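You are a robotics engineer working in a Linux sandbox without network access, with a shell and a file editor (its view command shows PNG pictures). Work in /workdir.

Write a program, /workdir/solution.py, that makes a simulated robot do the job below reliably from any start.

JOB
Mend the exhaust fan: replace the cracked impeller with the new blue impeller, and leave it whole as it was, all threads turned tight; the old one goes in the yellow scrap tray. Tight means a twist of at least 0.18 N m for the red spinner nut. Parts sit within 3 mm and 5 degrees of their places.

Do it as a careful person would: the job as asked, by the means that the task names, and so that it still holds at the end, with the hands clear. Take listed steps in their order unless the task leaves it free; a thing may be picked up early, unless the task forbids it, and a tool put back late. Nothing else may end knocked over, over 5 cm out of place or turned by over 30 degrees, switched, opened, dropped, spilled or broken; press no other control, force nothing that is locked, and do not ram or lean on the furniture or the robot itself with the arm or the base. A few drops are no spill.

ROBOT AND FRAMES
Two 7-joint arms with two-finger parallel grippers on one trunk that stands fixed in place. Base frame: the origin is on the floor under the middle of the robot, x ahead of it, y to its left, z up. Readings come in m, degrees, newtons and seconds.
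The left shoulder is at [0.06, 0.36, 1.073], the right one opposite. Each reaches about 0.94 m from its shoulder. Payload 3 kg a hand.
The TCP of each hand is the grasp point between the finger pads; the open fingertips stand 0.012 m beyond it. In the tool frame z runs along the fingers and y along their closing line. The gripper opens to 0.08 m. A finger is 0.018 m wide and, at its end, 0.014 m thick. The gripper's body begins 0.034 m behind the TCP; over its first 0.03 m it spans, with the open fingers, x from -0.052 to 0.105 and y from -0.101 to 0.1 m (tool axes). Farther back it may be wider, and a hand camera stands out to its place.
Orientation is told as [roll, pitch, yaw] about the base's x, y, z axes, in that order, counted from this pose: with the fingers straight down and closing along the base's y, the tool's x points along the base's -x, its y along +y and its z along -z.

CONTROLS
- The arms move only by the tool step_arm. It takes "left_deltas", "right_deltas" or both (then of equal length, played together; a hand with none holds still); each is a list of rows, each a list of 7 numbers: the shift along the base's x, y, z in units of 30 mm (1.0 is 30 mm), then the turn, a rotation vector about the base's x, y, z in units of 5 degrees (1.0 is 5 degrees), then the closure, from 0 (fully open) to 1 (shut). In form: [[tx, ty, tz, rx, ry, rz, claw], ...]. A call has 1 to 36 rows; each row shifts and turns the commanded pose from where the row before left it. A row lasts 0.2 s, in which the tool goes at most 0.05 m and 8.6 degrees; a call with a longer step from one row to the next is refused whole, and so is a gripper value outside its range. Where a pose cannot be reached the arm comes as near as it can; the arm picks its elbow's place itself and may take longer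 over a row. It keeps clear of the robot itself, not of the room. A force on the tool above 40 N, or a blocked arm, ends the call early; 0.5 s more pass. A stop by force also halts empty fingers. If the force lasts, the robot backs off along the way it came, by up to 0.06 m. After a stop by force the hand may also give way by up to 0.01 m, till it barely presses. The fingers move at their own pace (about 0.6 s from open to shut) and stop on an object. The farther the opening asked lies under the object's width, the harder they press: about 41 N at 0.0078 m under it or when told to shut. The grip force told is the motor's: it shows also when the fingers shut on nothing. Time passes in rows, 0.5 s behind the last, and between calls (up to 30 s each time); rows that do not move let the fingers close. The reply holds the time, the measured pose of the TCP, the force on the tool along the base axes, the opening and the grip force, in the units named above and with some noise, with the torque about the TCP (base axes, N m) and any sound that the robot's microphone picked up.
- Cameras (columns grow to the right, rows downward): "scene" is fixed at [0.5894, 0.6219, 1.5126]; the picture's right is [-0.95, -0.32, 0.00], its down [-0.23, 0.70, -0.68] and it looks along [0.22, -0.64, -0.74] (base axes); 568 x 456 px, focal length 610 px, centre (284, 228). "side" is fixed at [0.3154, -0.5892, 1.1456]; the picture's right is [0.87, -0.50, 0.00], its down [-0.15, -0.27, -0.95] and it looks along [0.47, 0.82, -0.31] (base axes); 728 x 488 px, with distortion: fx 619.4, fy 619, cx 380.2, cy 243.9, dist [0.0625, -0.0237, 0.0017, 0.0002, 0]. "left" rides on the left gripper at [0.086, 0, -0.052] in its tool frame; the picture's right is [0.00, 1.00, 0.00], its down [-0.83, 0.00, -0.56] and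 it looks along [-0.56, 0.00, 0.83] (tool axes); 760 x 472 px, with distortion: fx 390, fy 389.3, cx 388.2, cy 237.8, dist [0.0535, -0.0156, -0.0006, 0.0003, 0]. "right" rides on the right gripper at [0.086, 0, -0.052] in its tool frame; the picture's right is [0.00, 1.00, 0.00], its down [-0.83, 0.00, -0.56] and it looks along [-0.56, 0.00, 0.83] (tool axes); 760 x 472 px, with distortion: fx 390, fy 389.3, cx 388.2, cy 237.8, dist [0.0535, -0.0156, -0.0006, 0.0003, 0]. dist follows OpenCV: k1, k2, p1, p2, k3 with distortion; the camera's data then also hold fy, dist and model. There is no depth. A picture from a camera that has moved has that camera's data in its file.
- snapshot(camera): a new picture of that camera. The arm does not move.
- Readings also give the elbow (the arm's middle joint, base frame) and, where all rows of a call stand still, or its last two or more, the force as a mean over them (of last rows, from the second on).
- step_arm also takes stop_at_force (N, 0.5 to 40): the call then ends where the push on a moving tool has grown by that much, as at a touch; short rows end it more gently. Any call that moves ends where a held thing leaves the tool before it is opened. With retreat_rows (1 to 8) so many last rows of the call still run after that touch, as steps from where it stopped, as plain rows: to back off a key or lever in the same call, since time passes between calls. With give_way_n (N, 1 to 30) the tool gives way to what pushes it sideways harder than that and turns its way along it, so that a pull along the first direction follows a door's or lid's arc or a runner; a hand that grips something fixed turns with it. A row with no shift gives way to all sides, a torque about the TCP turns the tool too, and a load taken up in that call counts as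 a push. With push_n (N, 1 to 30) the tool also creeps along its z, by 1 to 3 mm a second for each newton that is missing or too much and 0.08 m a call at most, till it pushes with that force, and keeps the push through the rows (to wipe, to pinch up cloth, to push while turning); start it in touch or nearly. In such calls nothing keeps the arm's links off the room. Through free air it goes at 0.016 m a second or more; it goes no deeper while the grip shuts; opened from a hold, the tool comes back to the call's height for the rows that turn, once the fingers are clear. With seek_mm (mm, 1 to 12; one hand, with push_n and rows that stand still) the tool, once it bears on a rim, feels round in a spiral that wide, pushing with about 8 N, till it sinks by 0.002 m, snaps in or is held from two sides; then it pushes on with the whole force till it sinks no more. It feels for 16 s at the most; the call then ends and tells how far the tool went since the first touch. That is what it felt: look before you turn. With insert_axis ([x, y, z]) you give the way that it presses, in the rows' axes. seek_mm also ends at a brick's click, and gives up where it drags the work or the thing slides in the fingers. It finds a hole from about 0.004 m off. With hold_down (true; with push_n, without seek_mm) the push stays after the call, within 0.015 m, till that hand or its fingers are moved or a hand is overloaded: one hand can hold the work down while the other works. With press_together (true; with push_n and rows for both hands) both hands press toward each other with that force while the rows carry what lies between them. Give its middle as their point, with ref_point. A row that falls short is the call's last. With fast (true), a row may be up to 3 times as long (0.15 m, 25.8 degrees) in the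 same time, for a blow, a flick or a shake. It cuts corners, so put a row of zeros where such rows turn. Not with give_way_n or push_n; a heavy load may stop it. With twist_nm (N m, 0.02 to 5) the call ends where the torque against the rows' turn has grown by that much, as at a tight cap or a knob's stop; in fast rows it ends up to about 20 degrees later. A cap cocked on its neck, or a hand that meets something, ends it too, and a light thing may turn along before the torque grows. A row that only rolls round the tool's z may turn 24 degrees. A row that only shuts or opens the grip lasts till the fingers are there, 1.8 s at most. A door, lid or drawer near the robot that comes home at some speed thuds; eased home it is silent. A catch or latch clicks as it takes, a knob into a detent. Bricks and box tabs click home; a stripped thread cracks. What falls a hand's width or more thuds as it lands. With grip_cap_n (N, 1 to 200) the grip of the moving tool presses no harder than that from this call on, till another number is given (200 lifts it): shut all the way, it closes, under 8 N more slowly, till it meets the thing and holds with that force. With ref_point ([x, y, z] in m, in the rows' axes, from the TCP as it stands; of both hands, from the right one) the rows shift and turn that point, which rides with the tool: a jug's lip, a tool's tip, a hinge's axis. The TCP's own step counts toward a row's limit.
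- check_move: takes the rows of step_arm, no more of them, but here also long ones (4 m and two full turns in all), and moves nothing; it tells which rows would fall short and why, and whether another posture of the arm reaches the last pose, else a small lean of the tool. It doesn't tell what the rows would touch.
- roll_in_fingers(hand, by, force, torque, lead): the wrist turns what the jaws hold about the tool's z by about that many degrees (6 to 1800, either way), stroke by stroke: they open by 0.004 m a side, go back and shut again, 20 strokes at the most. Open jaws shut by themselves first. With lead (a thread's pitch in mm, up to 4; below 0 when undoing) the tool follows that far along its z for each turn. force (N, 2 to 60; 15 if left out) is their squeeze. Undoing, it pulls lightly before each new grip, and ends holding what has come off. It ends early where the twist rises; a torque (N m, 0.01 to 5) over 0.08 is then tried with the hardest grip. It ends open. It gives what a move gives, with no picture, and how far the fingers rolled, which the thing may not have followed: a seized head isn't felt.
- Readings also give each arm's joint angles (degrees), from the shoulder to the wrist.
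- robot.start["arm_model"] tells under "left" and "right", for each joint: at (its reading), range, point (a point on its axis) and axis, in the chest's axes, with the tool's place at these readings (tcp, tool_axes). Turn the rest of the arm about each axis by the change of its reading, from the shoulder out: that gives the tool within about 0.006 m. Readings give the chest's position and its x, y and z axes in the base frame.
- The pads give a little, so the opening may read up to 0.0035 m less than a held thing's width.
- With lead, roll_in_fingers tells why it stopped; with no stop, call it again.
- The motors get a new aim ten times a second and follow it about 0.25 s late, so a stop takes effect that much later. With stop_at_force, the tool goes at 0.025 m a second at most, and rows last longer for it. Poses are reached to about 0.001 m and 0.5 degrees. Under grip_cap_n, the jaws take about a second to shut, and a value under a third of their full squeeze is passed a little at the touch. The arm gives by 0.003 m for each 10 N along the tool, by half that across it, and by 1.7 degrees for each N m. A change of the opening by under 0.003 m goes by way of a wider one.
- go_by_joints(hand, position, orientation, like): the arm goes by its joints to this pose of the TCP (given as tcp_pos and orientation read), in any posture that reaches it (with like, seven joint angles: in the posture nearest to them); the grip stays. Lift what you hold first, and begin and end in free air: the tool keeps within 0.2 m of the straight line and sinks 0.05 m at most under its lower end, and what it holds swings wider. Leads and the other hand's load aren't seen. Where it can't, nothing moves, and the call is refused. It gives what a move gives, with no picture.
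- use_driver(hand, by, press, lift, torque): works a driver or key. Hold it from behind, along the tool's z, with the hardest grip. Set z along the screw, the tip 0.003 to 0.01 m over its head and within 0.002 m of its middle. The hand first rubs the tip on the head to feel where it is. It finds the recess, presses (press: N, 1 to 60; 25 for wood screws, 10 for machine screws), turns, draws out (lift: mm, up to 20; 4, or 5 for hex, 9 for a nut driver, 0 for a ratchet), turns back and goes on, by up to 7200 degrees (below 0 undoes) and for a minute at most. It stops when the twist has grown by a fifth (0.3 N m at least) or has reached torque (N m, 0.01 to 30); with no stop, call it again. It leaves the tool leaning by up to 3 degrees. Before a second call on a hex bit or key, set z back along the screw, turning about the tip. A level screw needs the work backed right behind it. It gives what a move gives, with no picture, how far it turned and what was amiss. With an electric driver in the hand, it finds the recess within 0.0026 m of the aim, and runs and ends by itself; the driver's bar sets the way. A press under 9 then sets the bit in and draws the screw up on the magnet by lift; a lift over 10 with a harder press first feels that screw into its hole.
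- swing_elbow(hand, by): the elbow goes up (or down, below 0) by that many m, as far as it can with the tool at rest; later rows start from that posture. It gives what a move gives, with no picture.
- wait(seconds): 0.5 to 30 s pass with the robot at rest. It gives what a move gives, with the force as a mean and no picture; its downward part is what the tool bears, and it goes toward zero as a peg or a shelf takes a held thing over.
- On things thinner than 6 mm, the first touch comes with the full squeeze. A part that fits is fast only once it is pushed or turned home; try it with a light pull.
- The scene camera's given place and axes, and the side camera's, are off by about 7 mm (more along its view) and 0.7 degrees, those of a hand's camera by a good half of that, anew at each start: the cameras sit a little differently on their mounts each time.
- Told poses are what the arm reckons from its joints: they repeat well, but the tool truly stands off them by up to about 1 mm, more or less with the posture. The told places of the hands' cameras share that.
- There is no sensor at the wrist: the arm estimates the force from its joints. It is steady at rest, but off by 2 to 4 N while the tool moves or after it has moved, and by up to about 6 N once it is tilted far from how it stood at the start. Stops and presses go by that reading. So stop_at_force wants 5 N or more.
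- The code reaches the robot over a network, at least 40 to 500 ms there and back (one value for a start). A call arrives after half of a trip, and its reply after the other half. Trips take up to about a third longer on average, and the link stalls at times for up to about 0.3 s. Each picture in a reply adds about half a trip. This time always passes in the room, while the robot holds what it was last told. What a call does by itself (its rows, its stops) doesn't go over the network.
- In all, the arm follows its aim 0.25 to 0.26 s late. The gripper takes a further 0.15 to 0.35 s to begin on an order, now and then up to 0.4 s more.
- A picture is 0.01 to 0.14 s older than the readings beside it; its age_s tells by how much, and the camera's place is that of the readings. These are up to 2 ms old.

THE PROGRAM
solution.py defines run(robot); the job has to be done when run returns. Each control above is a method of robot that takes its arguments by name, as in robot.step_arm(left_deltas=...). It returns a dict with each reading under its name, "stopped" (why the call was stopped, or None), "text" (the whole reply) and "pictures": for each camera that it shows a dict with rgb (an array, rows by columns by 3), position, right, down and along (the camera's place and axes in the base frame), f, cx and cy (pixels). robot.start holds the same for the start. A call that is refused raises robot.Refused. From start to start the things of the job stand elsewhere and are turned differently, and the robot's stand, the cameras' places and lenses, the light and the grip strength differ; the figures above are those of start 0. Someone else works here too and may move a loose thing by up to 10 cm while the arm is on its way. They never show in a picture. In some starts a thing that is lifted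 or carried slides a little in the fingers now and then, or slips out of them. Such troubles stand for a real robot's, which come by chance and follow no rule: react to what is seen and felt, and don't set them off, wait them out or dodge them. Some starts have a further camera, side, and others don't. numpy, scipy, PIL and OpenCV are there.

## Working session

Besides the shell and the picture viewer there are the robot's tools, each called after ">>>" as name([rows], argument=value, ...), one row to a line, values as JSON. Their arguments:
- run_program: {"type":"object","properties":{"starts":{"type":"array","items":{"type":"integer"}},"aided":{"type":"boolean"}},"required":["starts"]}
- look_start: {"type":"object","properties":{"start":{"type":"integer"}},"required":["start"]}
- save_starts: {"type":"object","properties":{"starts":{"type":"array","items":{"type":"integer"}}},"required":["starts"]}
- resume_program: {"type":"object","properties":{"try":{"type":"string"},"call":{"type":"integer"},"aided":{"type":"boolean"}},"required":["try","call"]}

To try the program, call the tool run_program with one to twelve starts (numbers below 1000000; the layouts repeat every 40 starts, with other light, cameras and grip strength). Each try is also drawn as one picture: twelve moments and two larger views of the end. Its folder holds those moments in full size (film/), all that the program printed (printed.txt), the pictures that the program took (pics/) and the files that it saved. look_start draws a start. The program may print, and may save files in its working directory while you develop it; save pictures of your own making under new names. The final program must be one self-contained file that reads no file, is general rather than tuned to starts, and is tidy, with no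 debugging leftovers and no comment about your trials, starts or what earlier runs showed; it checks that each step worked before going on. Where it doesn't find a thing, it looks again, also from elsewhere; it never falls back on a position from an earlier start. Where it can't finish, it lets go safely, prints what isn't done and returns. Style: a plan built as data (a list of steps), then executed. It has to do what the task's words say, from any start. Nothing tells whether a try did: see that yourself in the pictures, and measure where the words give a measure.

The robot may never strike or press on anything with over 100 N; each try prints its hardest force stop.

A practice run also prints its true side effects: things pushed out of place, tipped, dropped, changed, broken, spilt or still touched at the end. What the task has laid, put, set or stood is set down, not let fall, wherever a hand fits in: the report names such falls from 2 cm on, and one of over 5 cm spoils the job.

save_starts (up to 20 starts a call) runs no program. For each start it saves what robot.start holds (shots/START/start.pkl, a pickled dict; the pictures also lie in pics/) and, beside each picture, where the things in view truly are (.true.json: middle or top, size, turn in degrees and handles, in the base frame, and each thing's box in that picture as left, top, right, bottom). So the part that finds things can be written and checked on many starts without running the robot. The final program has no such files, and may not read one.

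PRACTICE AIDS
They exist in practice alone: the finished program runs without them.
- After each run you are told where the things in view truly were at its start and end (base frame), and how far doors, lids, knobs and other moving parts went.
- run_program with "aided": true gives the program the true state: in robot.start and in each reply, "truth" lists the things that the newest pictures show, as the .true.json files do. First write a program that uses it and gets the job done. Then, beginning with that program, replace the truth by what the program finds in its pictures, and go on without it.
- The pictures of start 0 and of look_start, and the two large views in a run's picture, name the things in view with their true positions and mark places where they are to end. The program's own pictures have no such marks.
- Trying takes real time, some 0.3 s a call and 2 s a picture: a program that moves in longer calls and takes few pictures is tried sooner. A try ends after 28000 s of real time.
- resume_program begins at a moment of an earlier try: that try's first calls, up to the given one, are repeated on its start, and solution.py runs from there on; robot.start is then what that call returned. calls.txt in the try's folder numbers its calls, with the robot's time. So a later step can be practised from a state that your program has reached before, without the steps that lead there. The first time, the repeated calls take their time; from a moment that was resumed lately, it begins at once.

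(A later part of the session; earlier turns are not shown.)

View /workdir/m_scene_a.png

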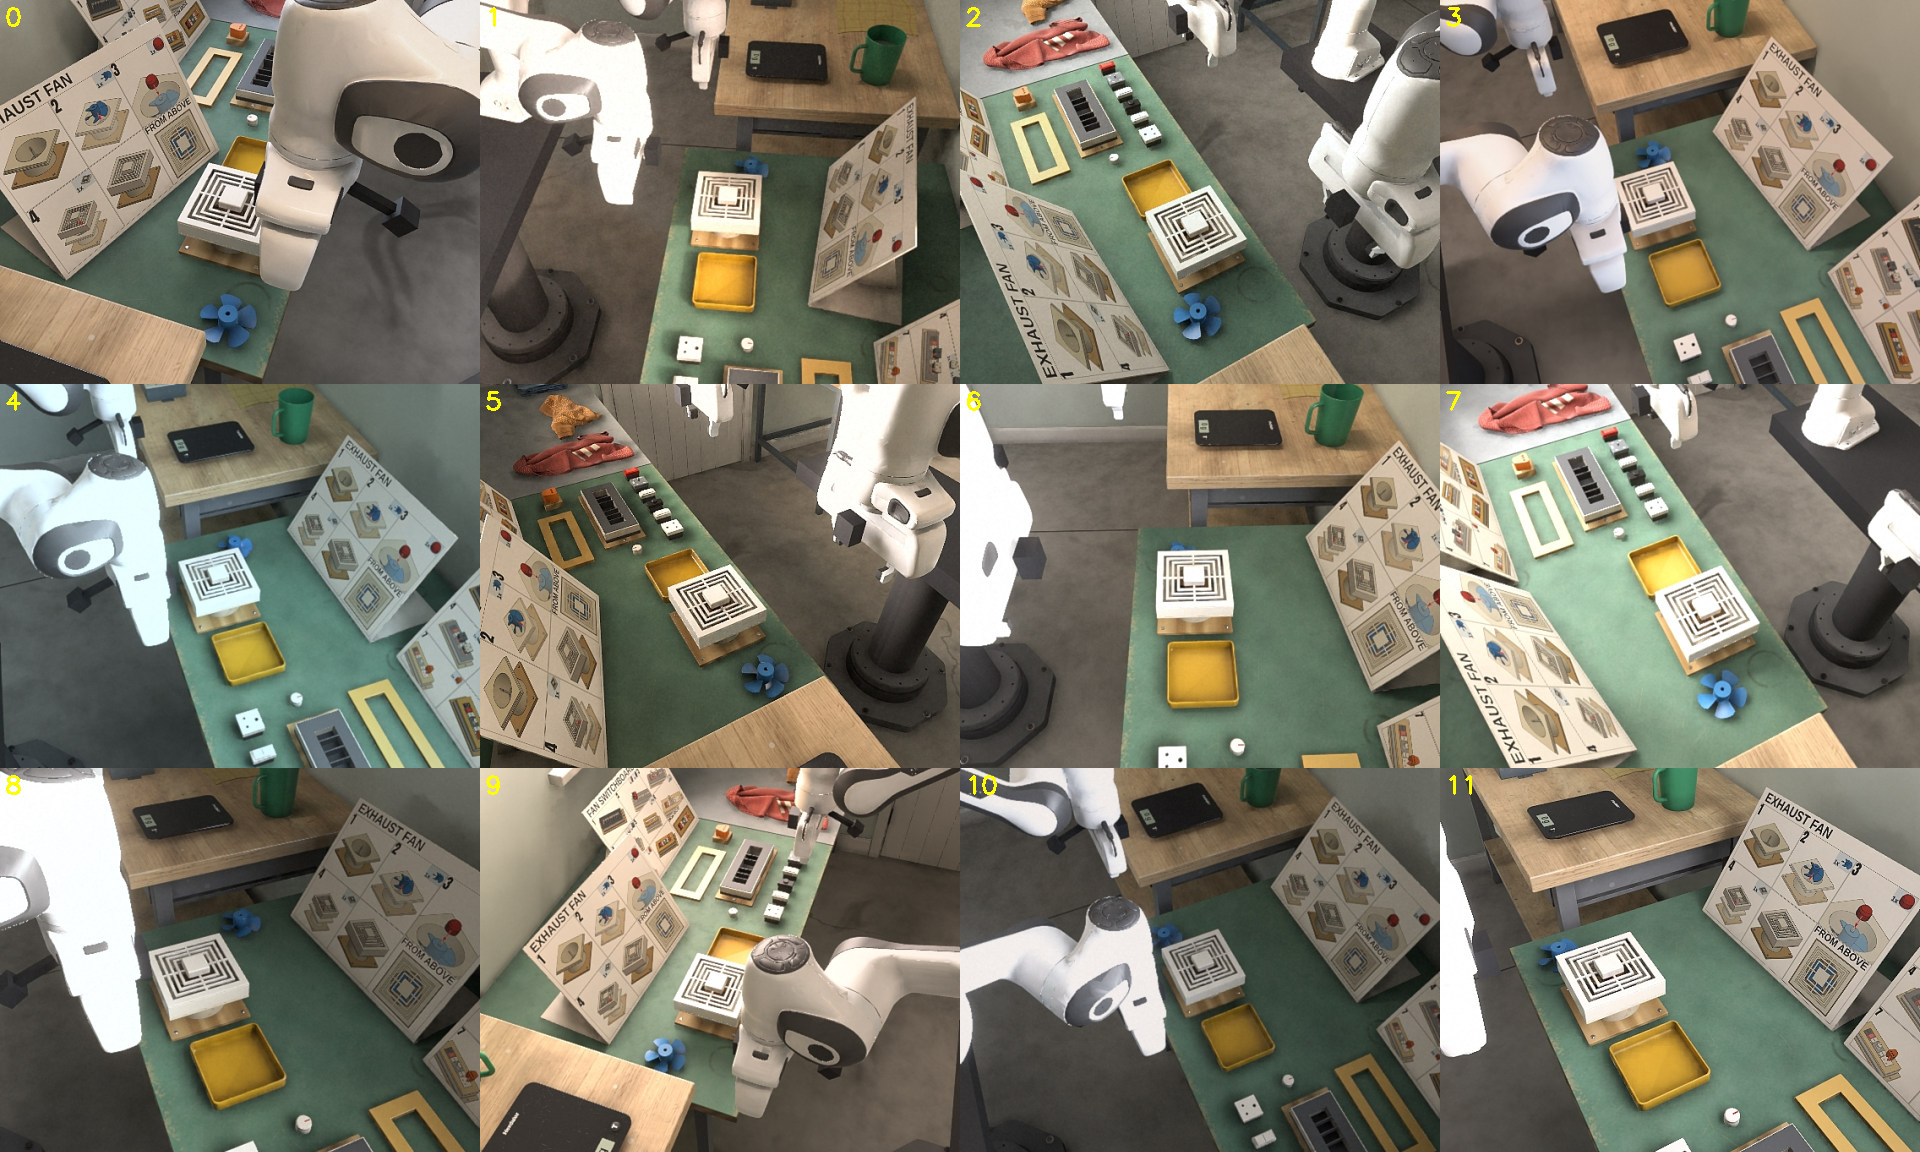

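View /workdir/m_left_a.png

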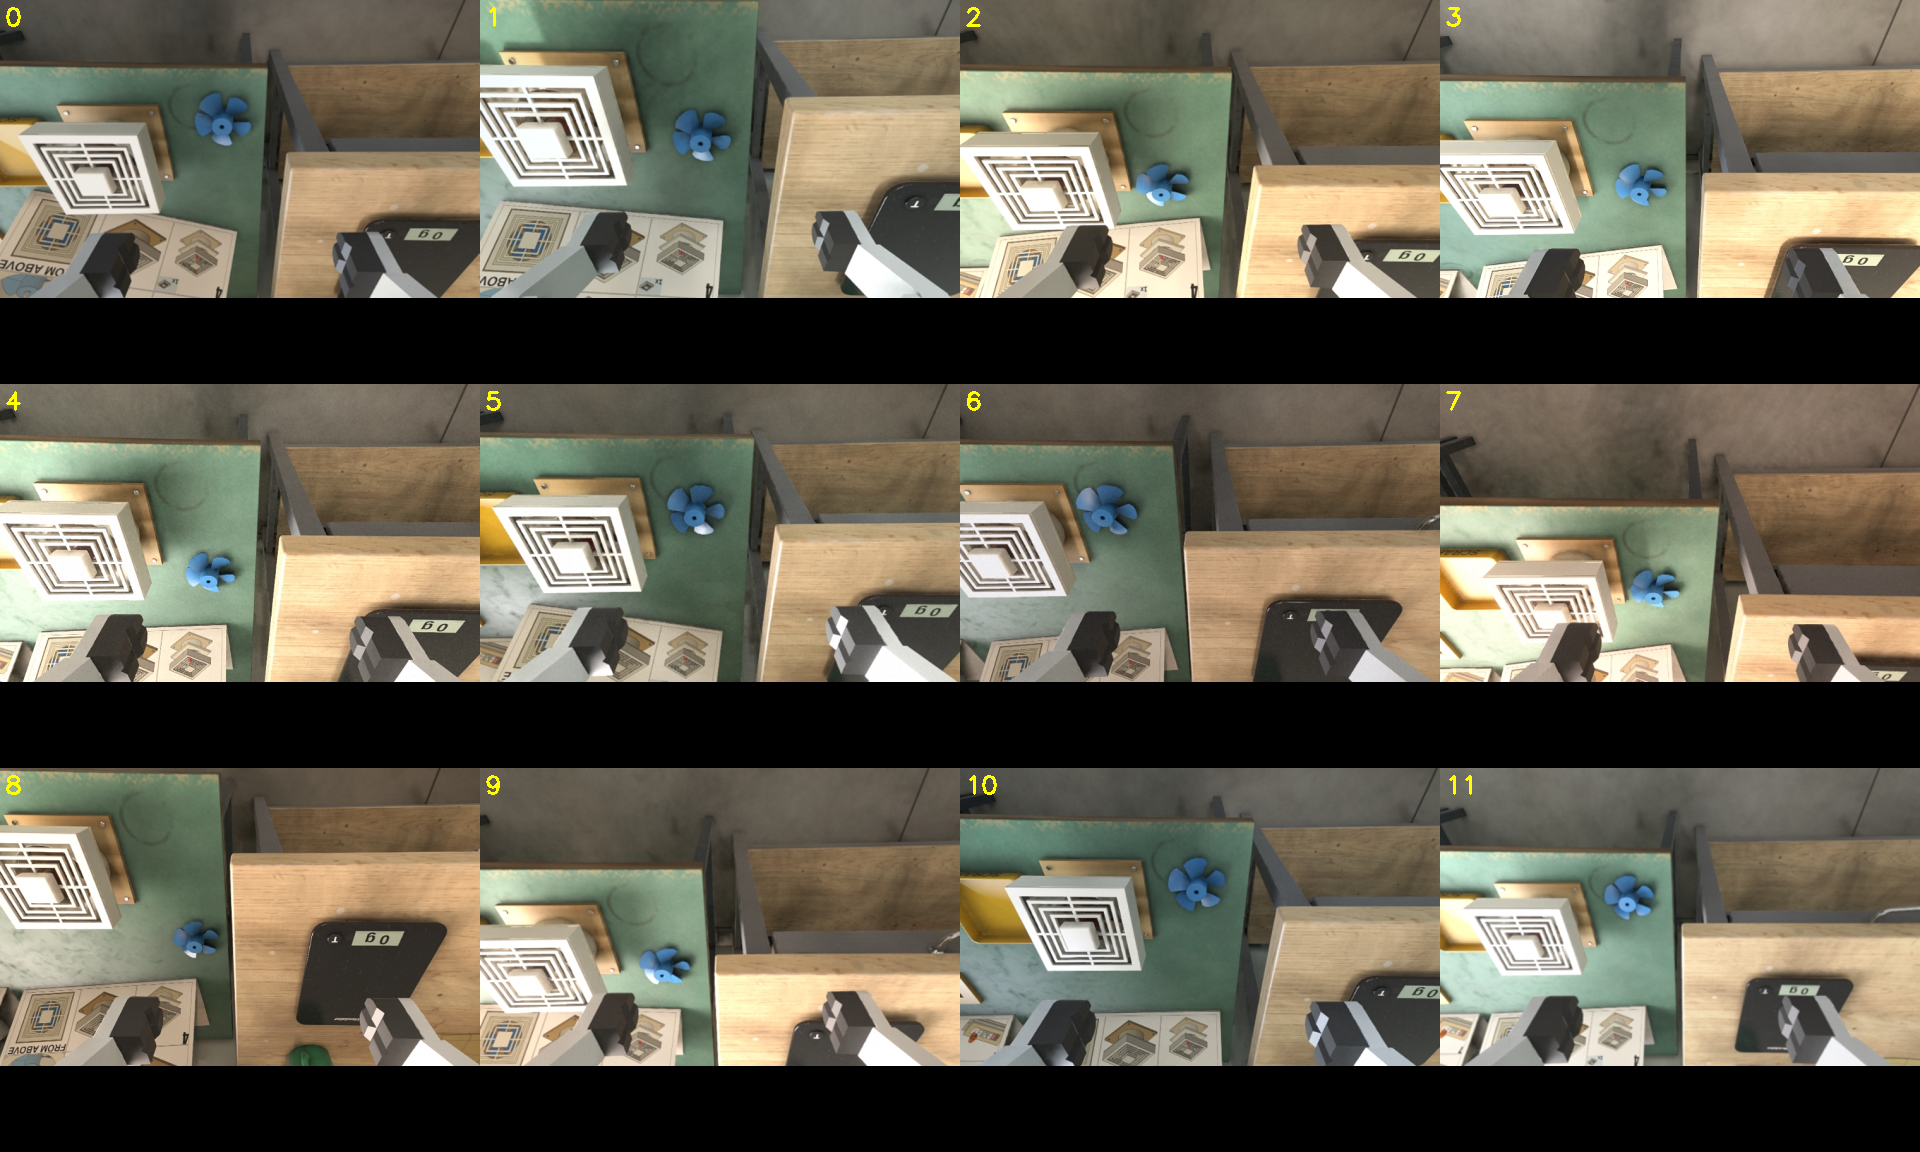

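```bash
cd /workdir; python3 -c "
import pickle,cv2,numpy as np
st=pickle.load(open('shots/0/start.pkl','rb'))
im=st['pictures']['scene']['rgb'][:,:,::-1]
cv2.imwrite('z1.png',cv2.resize(im[20:340,0:330],None,fx=4,fy=4,interpolation=cv2.INTER_CUBIC))
ims=[]
for s in range(12):
    st=pickle.load(open(f'shots/{s}/start.pkl','rb'))
    im=st['pictures']['side']['rgb'][:,:,::-1]
    c=np.zeros((400,600,3),np.uint8); k=600/im.shape[1]; r=cv2.resize(im,None,fx=k,fy=k); h=min(400,r.shape[0]); c[:h,:r.shape[1]]=r[:h,:600]; ims.append(c)
cv2.imwrite('m_side.png',np.vstack([np.hstack(ims[i:i+3]) for i in range(0,12,3)]))
"
```

```text
(no output)
```

View /workdir/z1.png

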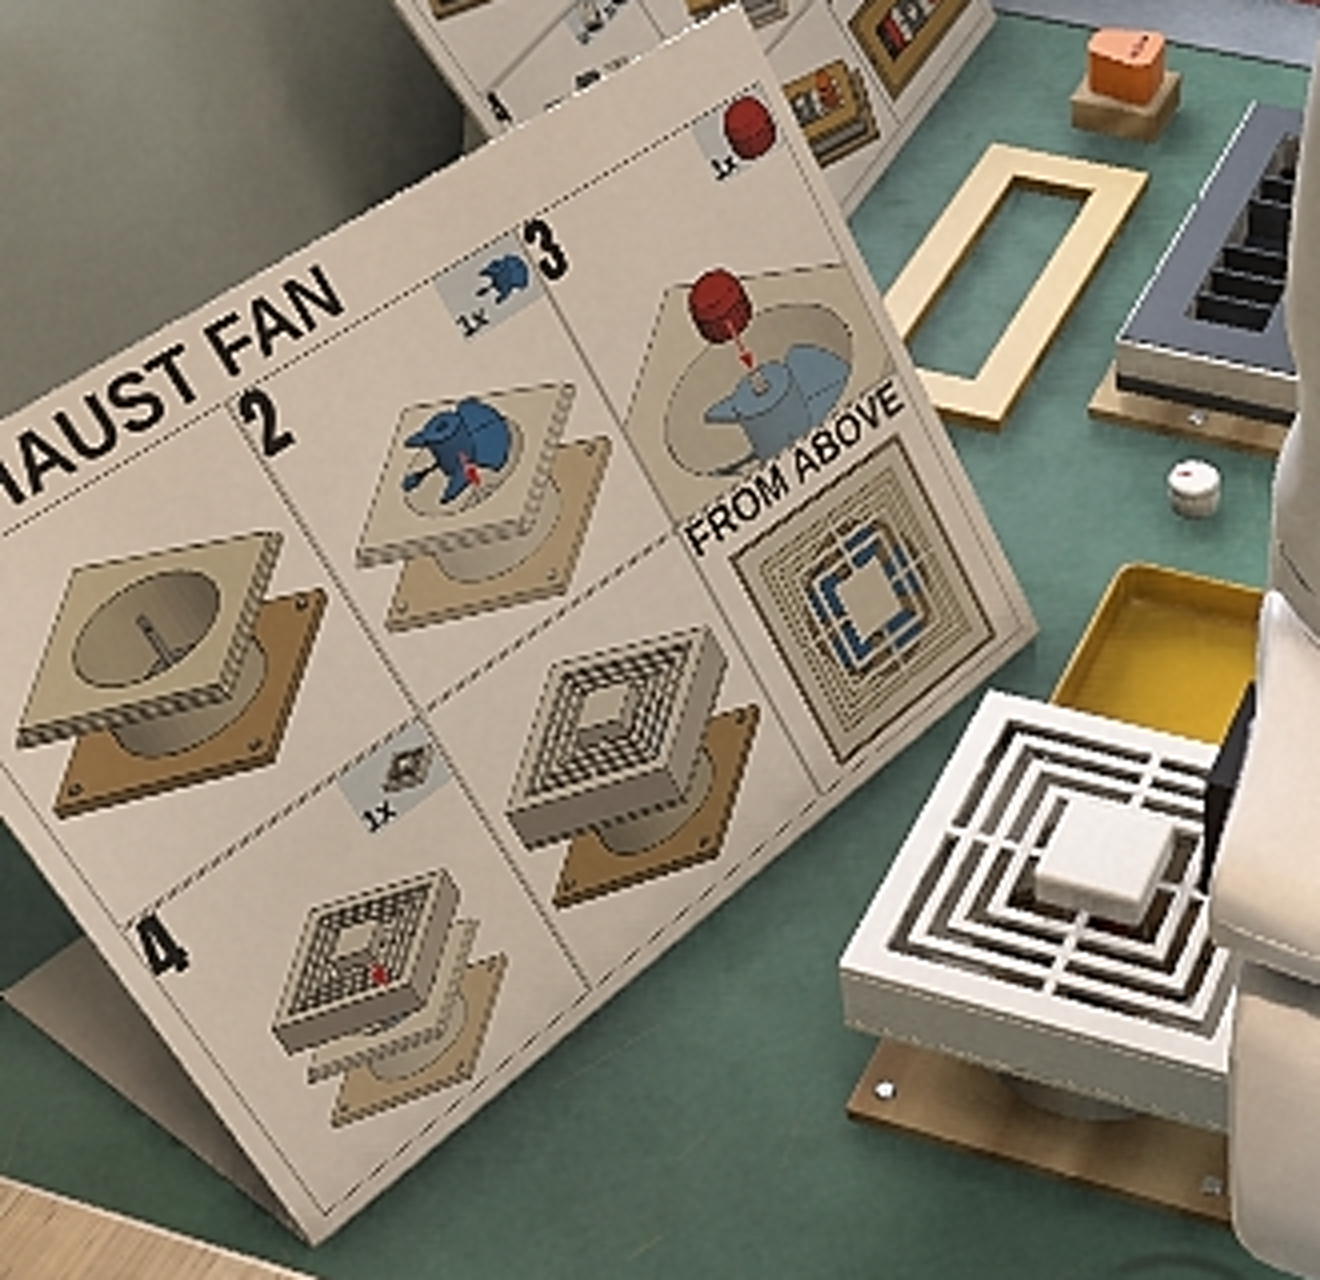

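View /workdir/m_side.png

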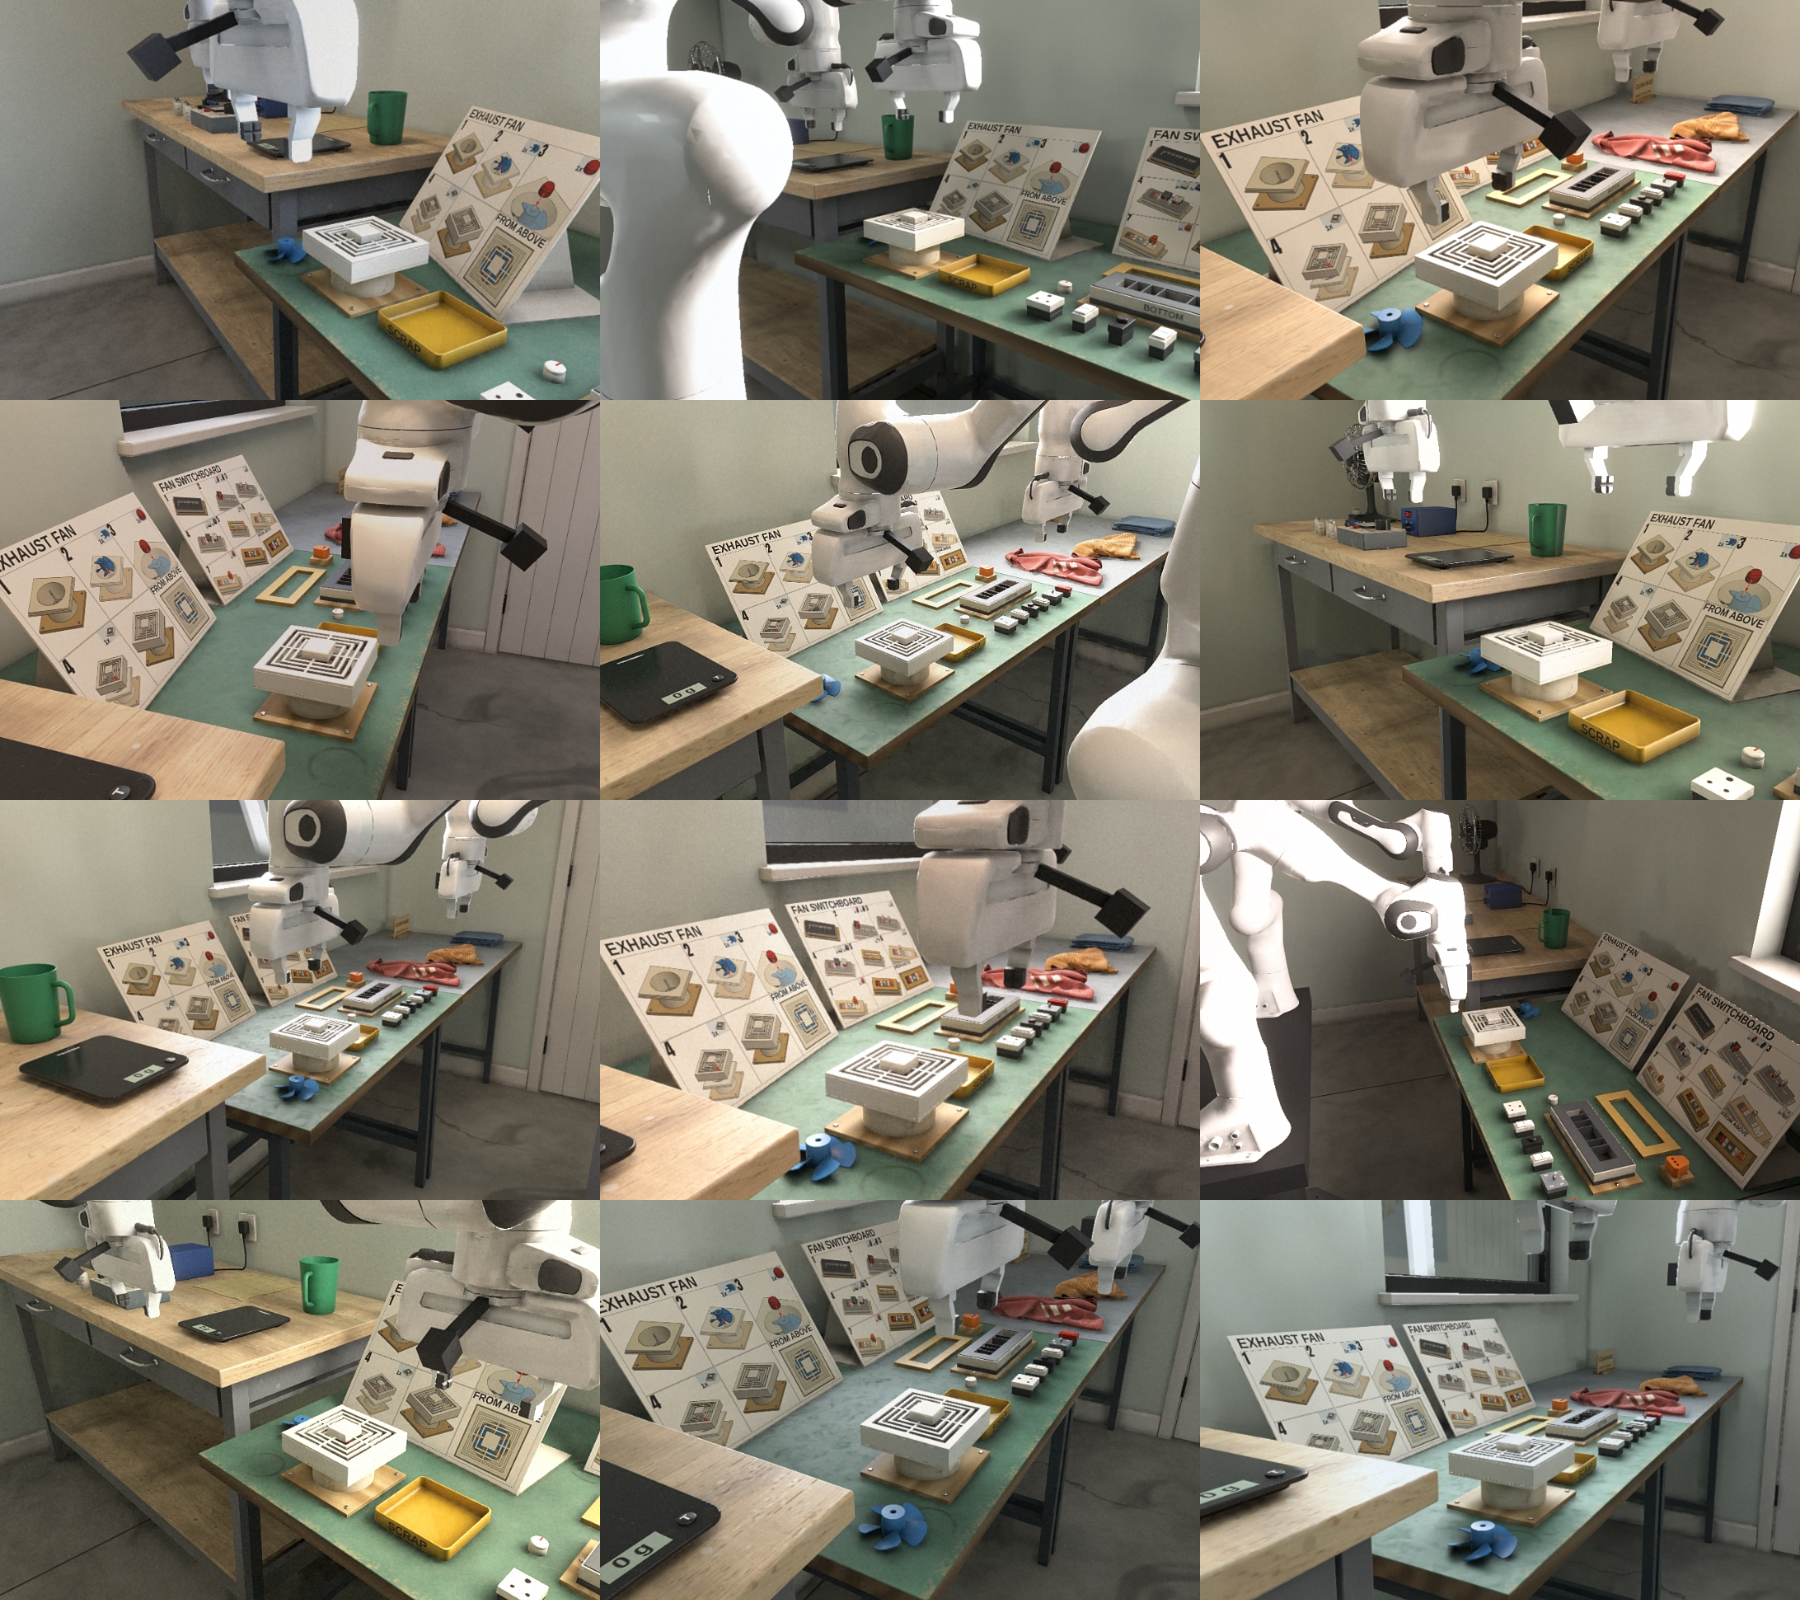

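```bash
cd /workdir; cat > tab.py <<'E'
import json,glob,pickle,numpy as np
names={}
for s in range(40):
    T={}
    for f in glob.glob(f'shots/{s}/pics/*.true.json'):
        for t in json.load(open(f))['things']: T[t['name']]=t
    st=pickle.load(open(f'shots/{s}/start.pkl','rb'))
    g=np.array(T['white grille']['centre'][:2])
    for n,t in T.items():
        if 'centre' in t and n!='new blue impeller': names.setdefault(n,set()).add(tuple(np.round(np.r_[np.array(t['centre'][:2])-g,t['centre'][2]],3).tolist())+tuple(t.get('size',[])))
    i=np.array(T['new blue impeller']['centre'][:2]); tr=g+[0.01,-0.175]
    d=lambda p:(round(float(np.hypot(p[0]-.06,p[1]-.36)),3),round(float(np.hypot(p[0]-.06,p[1]+.36)),3))
    L=st['pictures']['left']; R=st['pictures']['right']
    print(s,g,'imp rel',np.round(i-g,3),'fanLR',d(g),'impLR',d(i),'trayLR',d(tr),'cam',np.round(L['position']-st['left_tcp_pos'],3),np.round(L['along'],2),L['f'],L['rgb'].shape[:2],'dist' in L, R['f'])
for n,v in names.items(): print(n,v)
E
python3 tab.py
```

```text
0 [0.785 0.06 ] imp rel [-0.053  0.177] fanLR (0.785, 0.838) impLR (0.683, 0.899) trayLR (0.875, 0.775) cam [-0.087  0.     0.053] [ 0.56 -0.   -0.83] 390.0 (472, 760) True 390.0
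1 [ 0.685 -0.04 ] imp rel [0.045 0.172] fanLR (0.742, 0.702) impLR (0.708, 0.831) trayLR (0.857, 0.651) cam [-0.086 -0.     0.052] [ 0.56  0.   -0.83] 390.0 (472, 760) True 390.0
2 [0.735 0.01 ] imp rel [0.064 0.139] fanLR (0.76, 0.77) impLR (0.769, 0.897) trayLR (0.863, 0.712) cam [-0.086  0.     0.053] [ 0.56  0.   -0.83] 390.0 (472, 760) True 390.0
3 [0.685 0.01 ] imp rel [0.054 0.169] fanLR (0.716, 0.726) impLR (0.703, 0.867) trayLR (0.824, 0.664) cam [-0.087  0.     0.053] [ 0.56 -0.   -0.83] 390.0 (472, 760) True 390.0
4 [0.685 0.01 ] imp rel [0.097 0.161] fanLR (0.716, 0.726) impLR (0.746, 0.896) trayLR (0.824, 0.664) cam [-0.087  0.001  0.053] [ 0.56 -0.   -0.83] 390.0 (472, 760) True 390.0
5 [0.735 0.01 ] imp rel [-0.023  0.162] fanLR (0.76, 0.77) impLR (0.679, 0.842) trayLR (0.863, 0.712) cam [-0.086 -0.     0.053] [ 0.56  0.   -0.83] 390.0 (472, 760) True 390.0
6 [ 0.735 -0.14 ] imp rel [-0.035  0.134] fanLR (0.84, 0.71) impLR (0.737, 0.731) trayLR (0.962, 0.686) cam [-0.086  0.     0.053] [ 0.56 -0.   -0.83] 390.0 (472, 760) True 390.0
7 [0.685 0.06 ] imp rel [0.034 0.141] fanLR (0.693, 0.753) impLR (0.678, 0.865) trayLR (0.793, 0.681) cam [-0.087 -0.001  0.053] [ 0.56  0.   -0.83] 390.0 (472, 760) True 390.0
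8 [ 0.685 -0.14 ] imp rel [0.166 0.182] fanLR (0.8, 0.663) impLR (0.853, 0.887) trayLR (0.927, 0.637) cam [-0.086 -0.     0.053] [ 0.56 -0.   -0.83] 390.0 (472, 760) True 390.0
9 [ 0.735 -0.04 ] imp rel [0.059 0.165] fanLR (0.785, 0.747) impLR (0.771, 0.88) trayLR (0.894, 0.7) cam [-0.086  0.001  0.053] [ 0.56  0.   -0.83] 390.0 (472, 760) True 390.0
10 [0.735 0.06 ] imp rel [-0.035  0.163] fanLR (0.739, 0.795) impLR (0.654, 0.866) trayLR (0.834, 0.727) cam [-0.087  0.     0.053] [ 0.56 -0.   -0.83] 390.0 (472, 760) True 390.0
11 [ 0.685 -0.09 ] imp rel [-0.045  0.166] fanLR (0.77, 0.681) impLR (0.646, 0.726) trayLR (0.891, 0.642) cam [-0.087 -0.     0.053] [ 0.56 -0.   -0.83] 390.0 (472, 760) True 390.0
12 [0.735 0.01 ] imp rel [0.011 0.154] fanLR (0.76, 0.77) impLR (0.713, 0.863) trayLR (0.863, 0.712) cam [-0.086 -0.     0.053] [ 0.56  0.   -0.83] 390.0 (472, 760) True 390.0
13 [0.685 0.01 ] imp rel [-0.039  0.174] fanLR (0.716, 0.726) impLR (0.612, 0.8) trayLR (0.824, 0.664) cam [-0.086 -0.     0.053] [ 0.56  0.   -0.83] 390.0 (472, 760) True 390.0
14 [0.685 0.01 ] imp rel [-0.046  0.159] fanLR (0.716, 0.726) impLR (0.61, 0.784) trayLR (0.824, 0.664) cam [-0.086  0.     0.053] [ 0.56  0.   -0.83] 390.0 (472, 760) True 390.0
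15 [ 0.685 -0.04 ] imp rel [-0.037  0.124] fanLR (0.742, 0.702) impLR (0.65, 0.737) trayLR (0.857, 0.651) cam [-0.086 -0.001  0.053] [ 0.56 -0.   -0.83] 390.0 (472, 760) True 390.0
16 [0.735 0.01 ] imp rel [0.011 0.157] fanLR (0.76, 0.77) impLR (0.713, 0.865) trayLR (0.863, 0.712) cam [-0.087  0.     0.052] [ 0.56 -0.   -0.83] 390.0 (472, 760) True 390.0
17 [ 0.685 -0.04 ] imp rel [-0.048  0.163] fanLR (0.742, 0.702) impLR (0.624, 0.752) trayLR (0.857, 0.651) cam [-0.086 -0.     0.053] [ 0.56 -0.   -0.83] 390.0 (472, 760) True 390.0
18 [0.685 0.01 ] imp rel [0.064 0.175] fanLR (0.716, 0.726) impLR (0.711, 0.878) trayLR (0.824, 0.664) cam [-0.087  0.     0.053] [ 0.56 -0.   -0.83] 390.0 (472, 760) True 390.0
19 [0.735 0.01 ] imp rel [0.05  0.194] fanLR (0.76, 0.77) impLR (0.742, 0.919) trayLR (0.863, 0.712) cam [-0.086  0.     0.053] [ 0.56 -0.   -0.83] 390.0 (472, 760) True 390.0
20 [ 0.685 -0.09 ] imp rel [0.015 0.168] fanLR (0.77, 0.681) impLR (0.699, 0.776) trayLR (0.891, 0.642) cam [-0.087 -0.     0.052] [ 0.56  0.   -0.83] 390.0 (472, 760) True 390.0
21 [0.685 0.01 ] imp rel [-0.023  0.193] fanLR (0.716, 0.726) impLR (0.622, 0.824) trayLR (0.824, 0.664) cam [-0.086  0.     0.053] [ 0.56 -0.   -0.83] 390.0 (472, 760) True 390.0
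22 [ 0.685 -0.14 ] imp rel [-0.024  0.159] fanLR (0.8, 0.663) impLR (0.691, 0.711) trayLR (0.927, 0.637) cam [-0.087  0.     0.053] [ 0.56 -0.   -0.83] 390.0 (472, 760) True 390.0
23 [ 0.785 -0.04 ] imp rel [-0.032  0.157] fanLR (0.828, 0.792) impLR (0.734, 0.841) trayLR (0.933, 0.749) cam [-0.086  0.     0.053] [ 0.56 -0.   -0.83] 390.0 (472, 760) True 390.0
24 [ 0.735 -0.04 ] imp rel [0.093 0.163] fanLR (0.785, 0.747) impLR (0.804, 0.907) trayLR (0.894, 0.7) cam [-0.086  0.     0.053] [ 0.56 -0.   -0.83] 390.0 (472, 760) True 390.0
25 [ 0.785 -0.04 ] imp rel [0.018 0.176] fanLR (0.828, 0.792) impLR (0.776, 0.893) trayLR (0.933, 0.749) cam [-0.086 -0.     0.053] [ 0.56  0.   -0.83] 390.0 (472, 760) True 390.0
26 [ 0.735 -0.04 ] imp rel [-0.085  0.161] fanLR (0.785, 0.747) impLR (0.637, 0.761) trayLR (0.894, 0.7) cam [-0.086  0.     0.053] [ 0.56 -0.   -0.83] 390.0 (472, 760) True 390.0
27 [0.785 0.06 ] imp rel [0.022 0.165] fanLR (0.785, 0.838) impLR (0.759, 0.949) trayLR (0.875, 0.775) cam [-0.086  0.001  0.053] [ 0.56  0.   -0.83] 390.0 (472, 760) True 390.0
28 [ 0.685 -0.14 ] imp rel [-0.036  0.165] fanLR (0.8, 0.663) impLR (0.678, 0.704) trayLR (0.927, 0.637) cam [-0.087  0.001  0.053] [ 0.56  0.   -0.83] 390.0 (472, 760) True 390.0
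29 [0.785 0.06 ] imp rel [-0.054  0.154] fanLR (0.785, 0.838) impLR (0.687, 0.883) trayLR (0.875, 0.775) cam [-0.086  0.     0.053] [ 0.56  0.   -0.83] 390.0 (472, 760) True 390.0
30 [ 0.685 -0.04 ] imp rel [0.016 0.186] fanLR (0.742, 0.702) impLR (0.676, 0.817) trayLR (0.857, 0.651) cam [-0.087  0.     0.053] [ 0.56 -0.   -0.83] 390.0 (472, 760) True 390.0
31 [0.735 0.01 ] imp rel [-0.05   0.165] fanLR (0.76, 0.77) impLR (0.652, 0.823) trayLR (0.863, 0.712) cam [-0.087  0.001  0.053] [ 0.56 -0.   -0.83] 390.0 (472, 760) True 390.0
32 [ 0.685 -0.04 ] imp rel [-0.024  0.149] fanLR (0.742, 0.702) impLR (0.651, 0.762) trayLR (0.857, 0.651) cam [-0.087  0.     0.053] [ 0.56  0.   -0.83] 390.0 (472, 760) True 390.0
33 [0.685 0.06 ] imp rel [-0.057  0.167] fanLR (0.693, 0.753) impLR (0.583, 0.817) trayLR (0.793, 0.681) cam [-0.086 -0.     0.053] [ 0.56 -0.   -0.83] 390.0 (472, 760) True 390.0
34 [ 0.685 -0.04 ] imp rel [0.029 0.16 ] fanLR (0.742, 0.702) impLR (0.697, 0.811) trayLR (0.857, 0.651) cam [-0.086  0.     0.053] [ 0.56  0.   -0.83] 390.0 (472, 760) True 390.0
35 [ 0.735 -0.09 ] imp rel [-0.052  0.159] fanLR (0.811, 0.727) impLR (0.688, 0.756) trayLR (0.927, 0.692) cam [-0.087  0.     0.053] [ 0.56 -0.   -0.83] 390.0 (472, 760) True 390.0
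36 [ 0.685 -0.04 ] imp rel [-0.036  0.153] fanLR (0.742, 0.702) impLR (0.639, 0.755) trayLR (0.857, 0.651) cam [-0.087  0.001  0.053] [ 0.56  0.   -0.83] 390.0 (472, 760) True 390.0
37 [0.685 0.01 ] imp rel [-0.028  0.158] fanLR (0.716, 0.726) impLR (0.627, 0.797) trayLR (0.824, 0.664) cam [-0.086 -0.     0.053] [ 0.56 -0.   -0.83] 390.0 (472, 760) True 390.0
38 [ 0.685 -0.04 ] imp rel [0.126 0.127] fanLR (0.742, 0.702) impLR (0.799, 0.874) trayLR (0.857, 0.651) cam [-0.086 -0.     0.053] [ 0.56 -0.   -0.83] 390.0 (472, 760) True 390.0
39 [ 0.735 -0.09 ] imp rel [-0.025  0.158] fanLR (0.811, 0.727) impLR (0.713, 0.778) trayLR (0.927, 0.692) cam [-0.086  0.     0.053] [ 0.56 -0.   -0.83] 390.0 (472, 760) True 390.0
red spinner nut {(0.0, 0.0, 0.815, 0.026, 0.026, 0.019)}
white grille {(0.0, 0.0, 0.822, 0.15, 0.15, 0.044)}
cracked impeller {(0.0, -0.002, 0.79, 0.089, 0.093, 0.032)}
kitchen scale tare button {(0.039, 0.405, 0.899)}
white outlet module {(-0.045, -0.34, 0.754, 0.044, 0.045, 0.029)}
kitchen scale {(0.125, 0.46, 0.889, 0.17, 0.22, 0.018)}
white switch module {(-0.045, -0.409, 0.756, 0.022, 0.045, 0.032), (-0.045, -0.523, 0.756, 0.022, 0.045, 0.032)}
yellow scrap tray {(0.01, -0.175, 0.752, 0.13, 0.13, 0.025)}
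black fuse module {(-0.045, -0.466, 0.758, 0.022, 0.045, 0.036)}
speed knob {(0.065, -0.315, 0.749, 0.024, 0.024, 0.018)}
grey regulator module {(-0.045, -0.592, 0.759, 0.044, 0.045, 0.039)}
cover frame {(0.22, -0.45, 0.745, 0.235, 0.095, 0.01)}
green mug {(0.347, 0.414, 0.945, 0.137, 0.098, 0.13)}
```

```bash
cd /workdir; mkdir -p dev; cat > dev/cam.py <<'E'
import numpy as np, cv2, pickle, json, glob
def camR(p):
    R=np.array([p['right'],p['down'],p['along']],float)
    u,_,vt=np.linalg.svd(R); return u@vt
def project(p,P):
    P=np.asarray(P,float); R=camR(p)
    q=(P-np.asarray(p['position']))@R.T
    x=q[...,0]/q[...,2]; y=q[...,1]/q[...,2]
    d=p.get('dist')
    if d is not None:
        k1,k2,p1,p2,k3=d; r2=x*x+y*y; s=1+k1*r2+k2*r2**2+k3*r2**3
        x,y=x*s+2*p1*x*y+p2*(r2+2*x*x), y*s+p1*(r2+2*y*y)+2*p2*x*y
    return np.stack([p['cx']+p['f']*x,p['cy']+p.get('fy',p['f'])*y],-1)
def rays(p,uv):
    uv=np.asarray(uv,float).reshape(-1,1,2)
    K=np.array([[p['f'],0,p['cx']],[0,p.get('fy',p['f']),p['cy']],[0,0,1]])
    n=cv2.undistortPoints(uv,K,np.array(p.get('dist',[0]*5),float)).reshape(-1,2)
    return np.c_[n,np.ones(len(n))]@camR(p)
def hit(p,uv,z):
    r=rays(p,uv); c=np.asarray(p['position']); return c+r*((z-c[2])/r[:,2:3])
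def top(p,c,z,half,res):
    # rows: x decreasing, cols: y decreasing
    n=int(round(half/res)); a=-np.arange(-n,n+1)*res
    X,Y=np.meshgrid(c[0]+a,c[1]+a,indexing='ij')
    uv=project(p,np.stack([X,Y,np.full_like(X,z)],-1)).astype(np.float32)
    return cv2.remap(p['rgb'],uv[...,0],uv[...,1],cv2.INTER_CUBIC)
def start(s): return pickle.load(open(f'/workdir/shots/{s}/start.pkl','rb'))
def truth(s):
    T={}
    for f in glob.glob(f'/workdir/shots/{s}/pics/*.true.json'):
        for t in json.load(open(f))['things']: T[t['name']]=t
    return T
def load(path):
    p=json.load(open(path.replace('.png','.json'))); p['rgb']=cv2.imread(path)[:,:,::-1].copy(); return p
E
python3 - <<'E'
import sys; sys.path.insert(0,'dev')
from cam import *
ims=[]
for s,cam,z in [(1,'scene',.74),(7,'scene',.74),(6,'left',.74),(6,'left',.88)]:
    st=start(s); g=np.array(truth(s)['white grille']['centre'])
    im=top(st['pictures'][cam],g+[.1,0,0],z,.45,.001)[:,:,::-1].copy()
    for k in range(-4,5):
        cv2.line(im,(450+100*k,0),(450+100*k,900),(0,255,255),1); cv2.line(im,(0,450+100*k),(900,450+100*k),(0,255,255),1)
        cv2.putText(im,f'{-k/10:.1f}',(452+100*k,15),0,.5,(0,0,255),2); cv2.putText(im,f'{.1-k/10:.1f}',(2,448+100*k),0,.5,(0,0,255),2)
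    ims.append(im)
cv2.imwrite('z1.png',np.vstack([np.hstack(ims[:2]),np.hstack(ims[2:])]))
E
```

```text
(no output)
```

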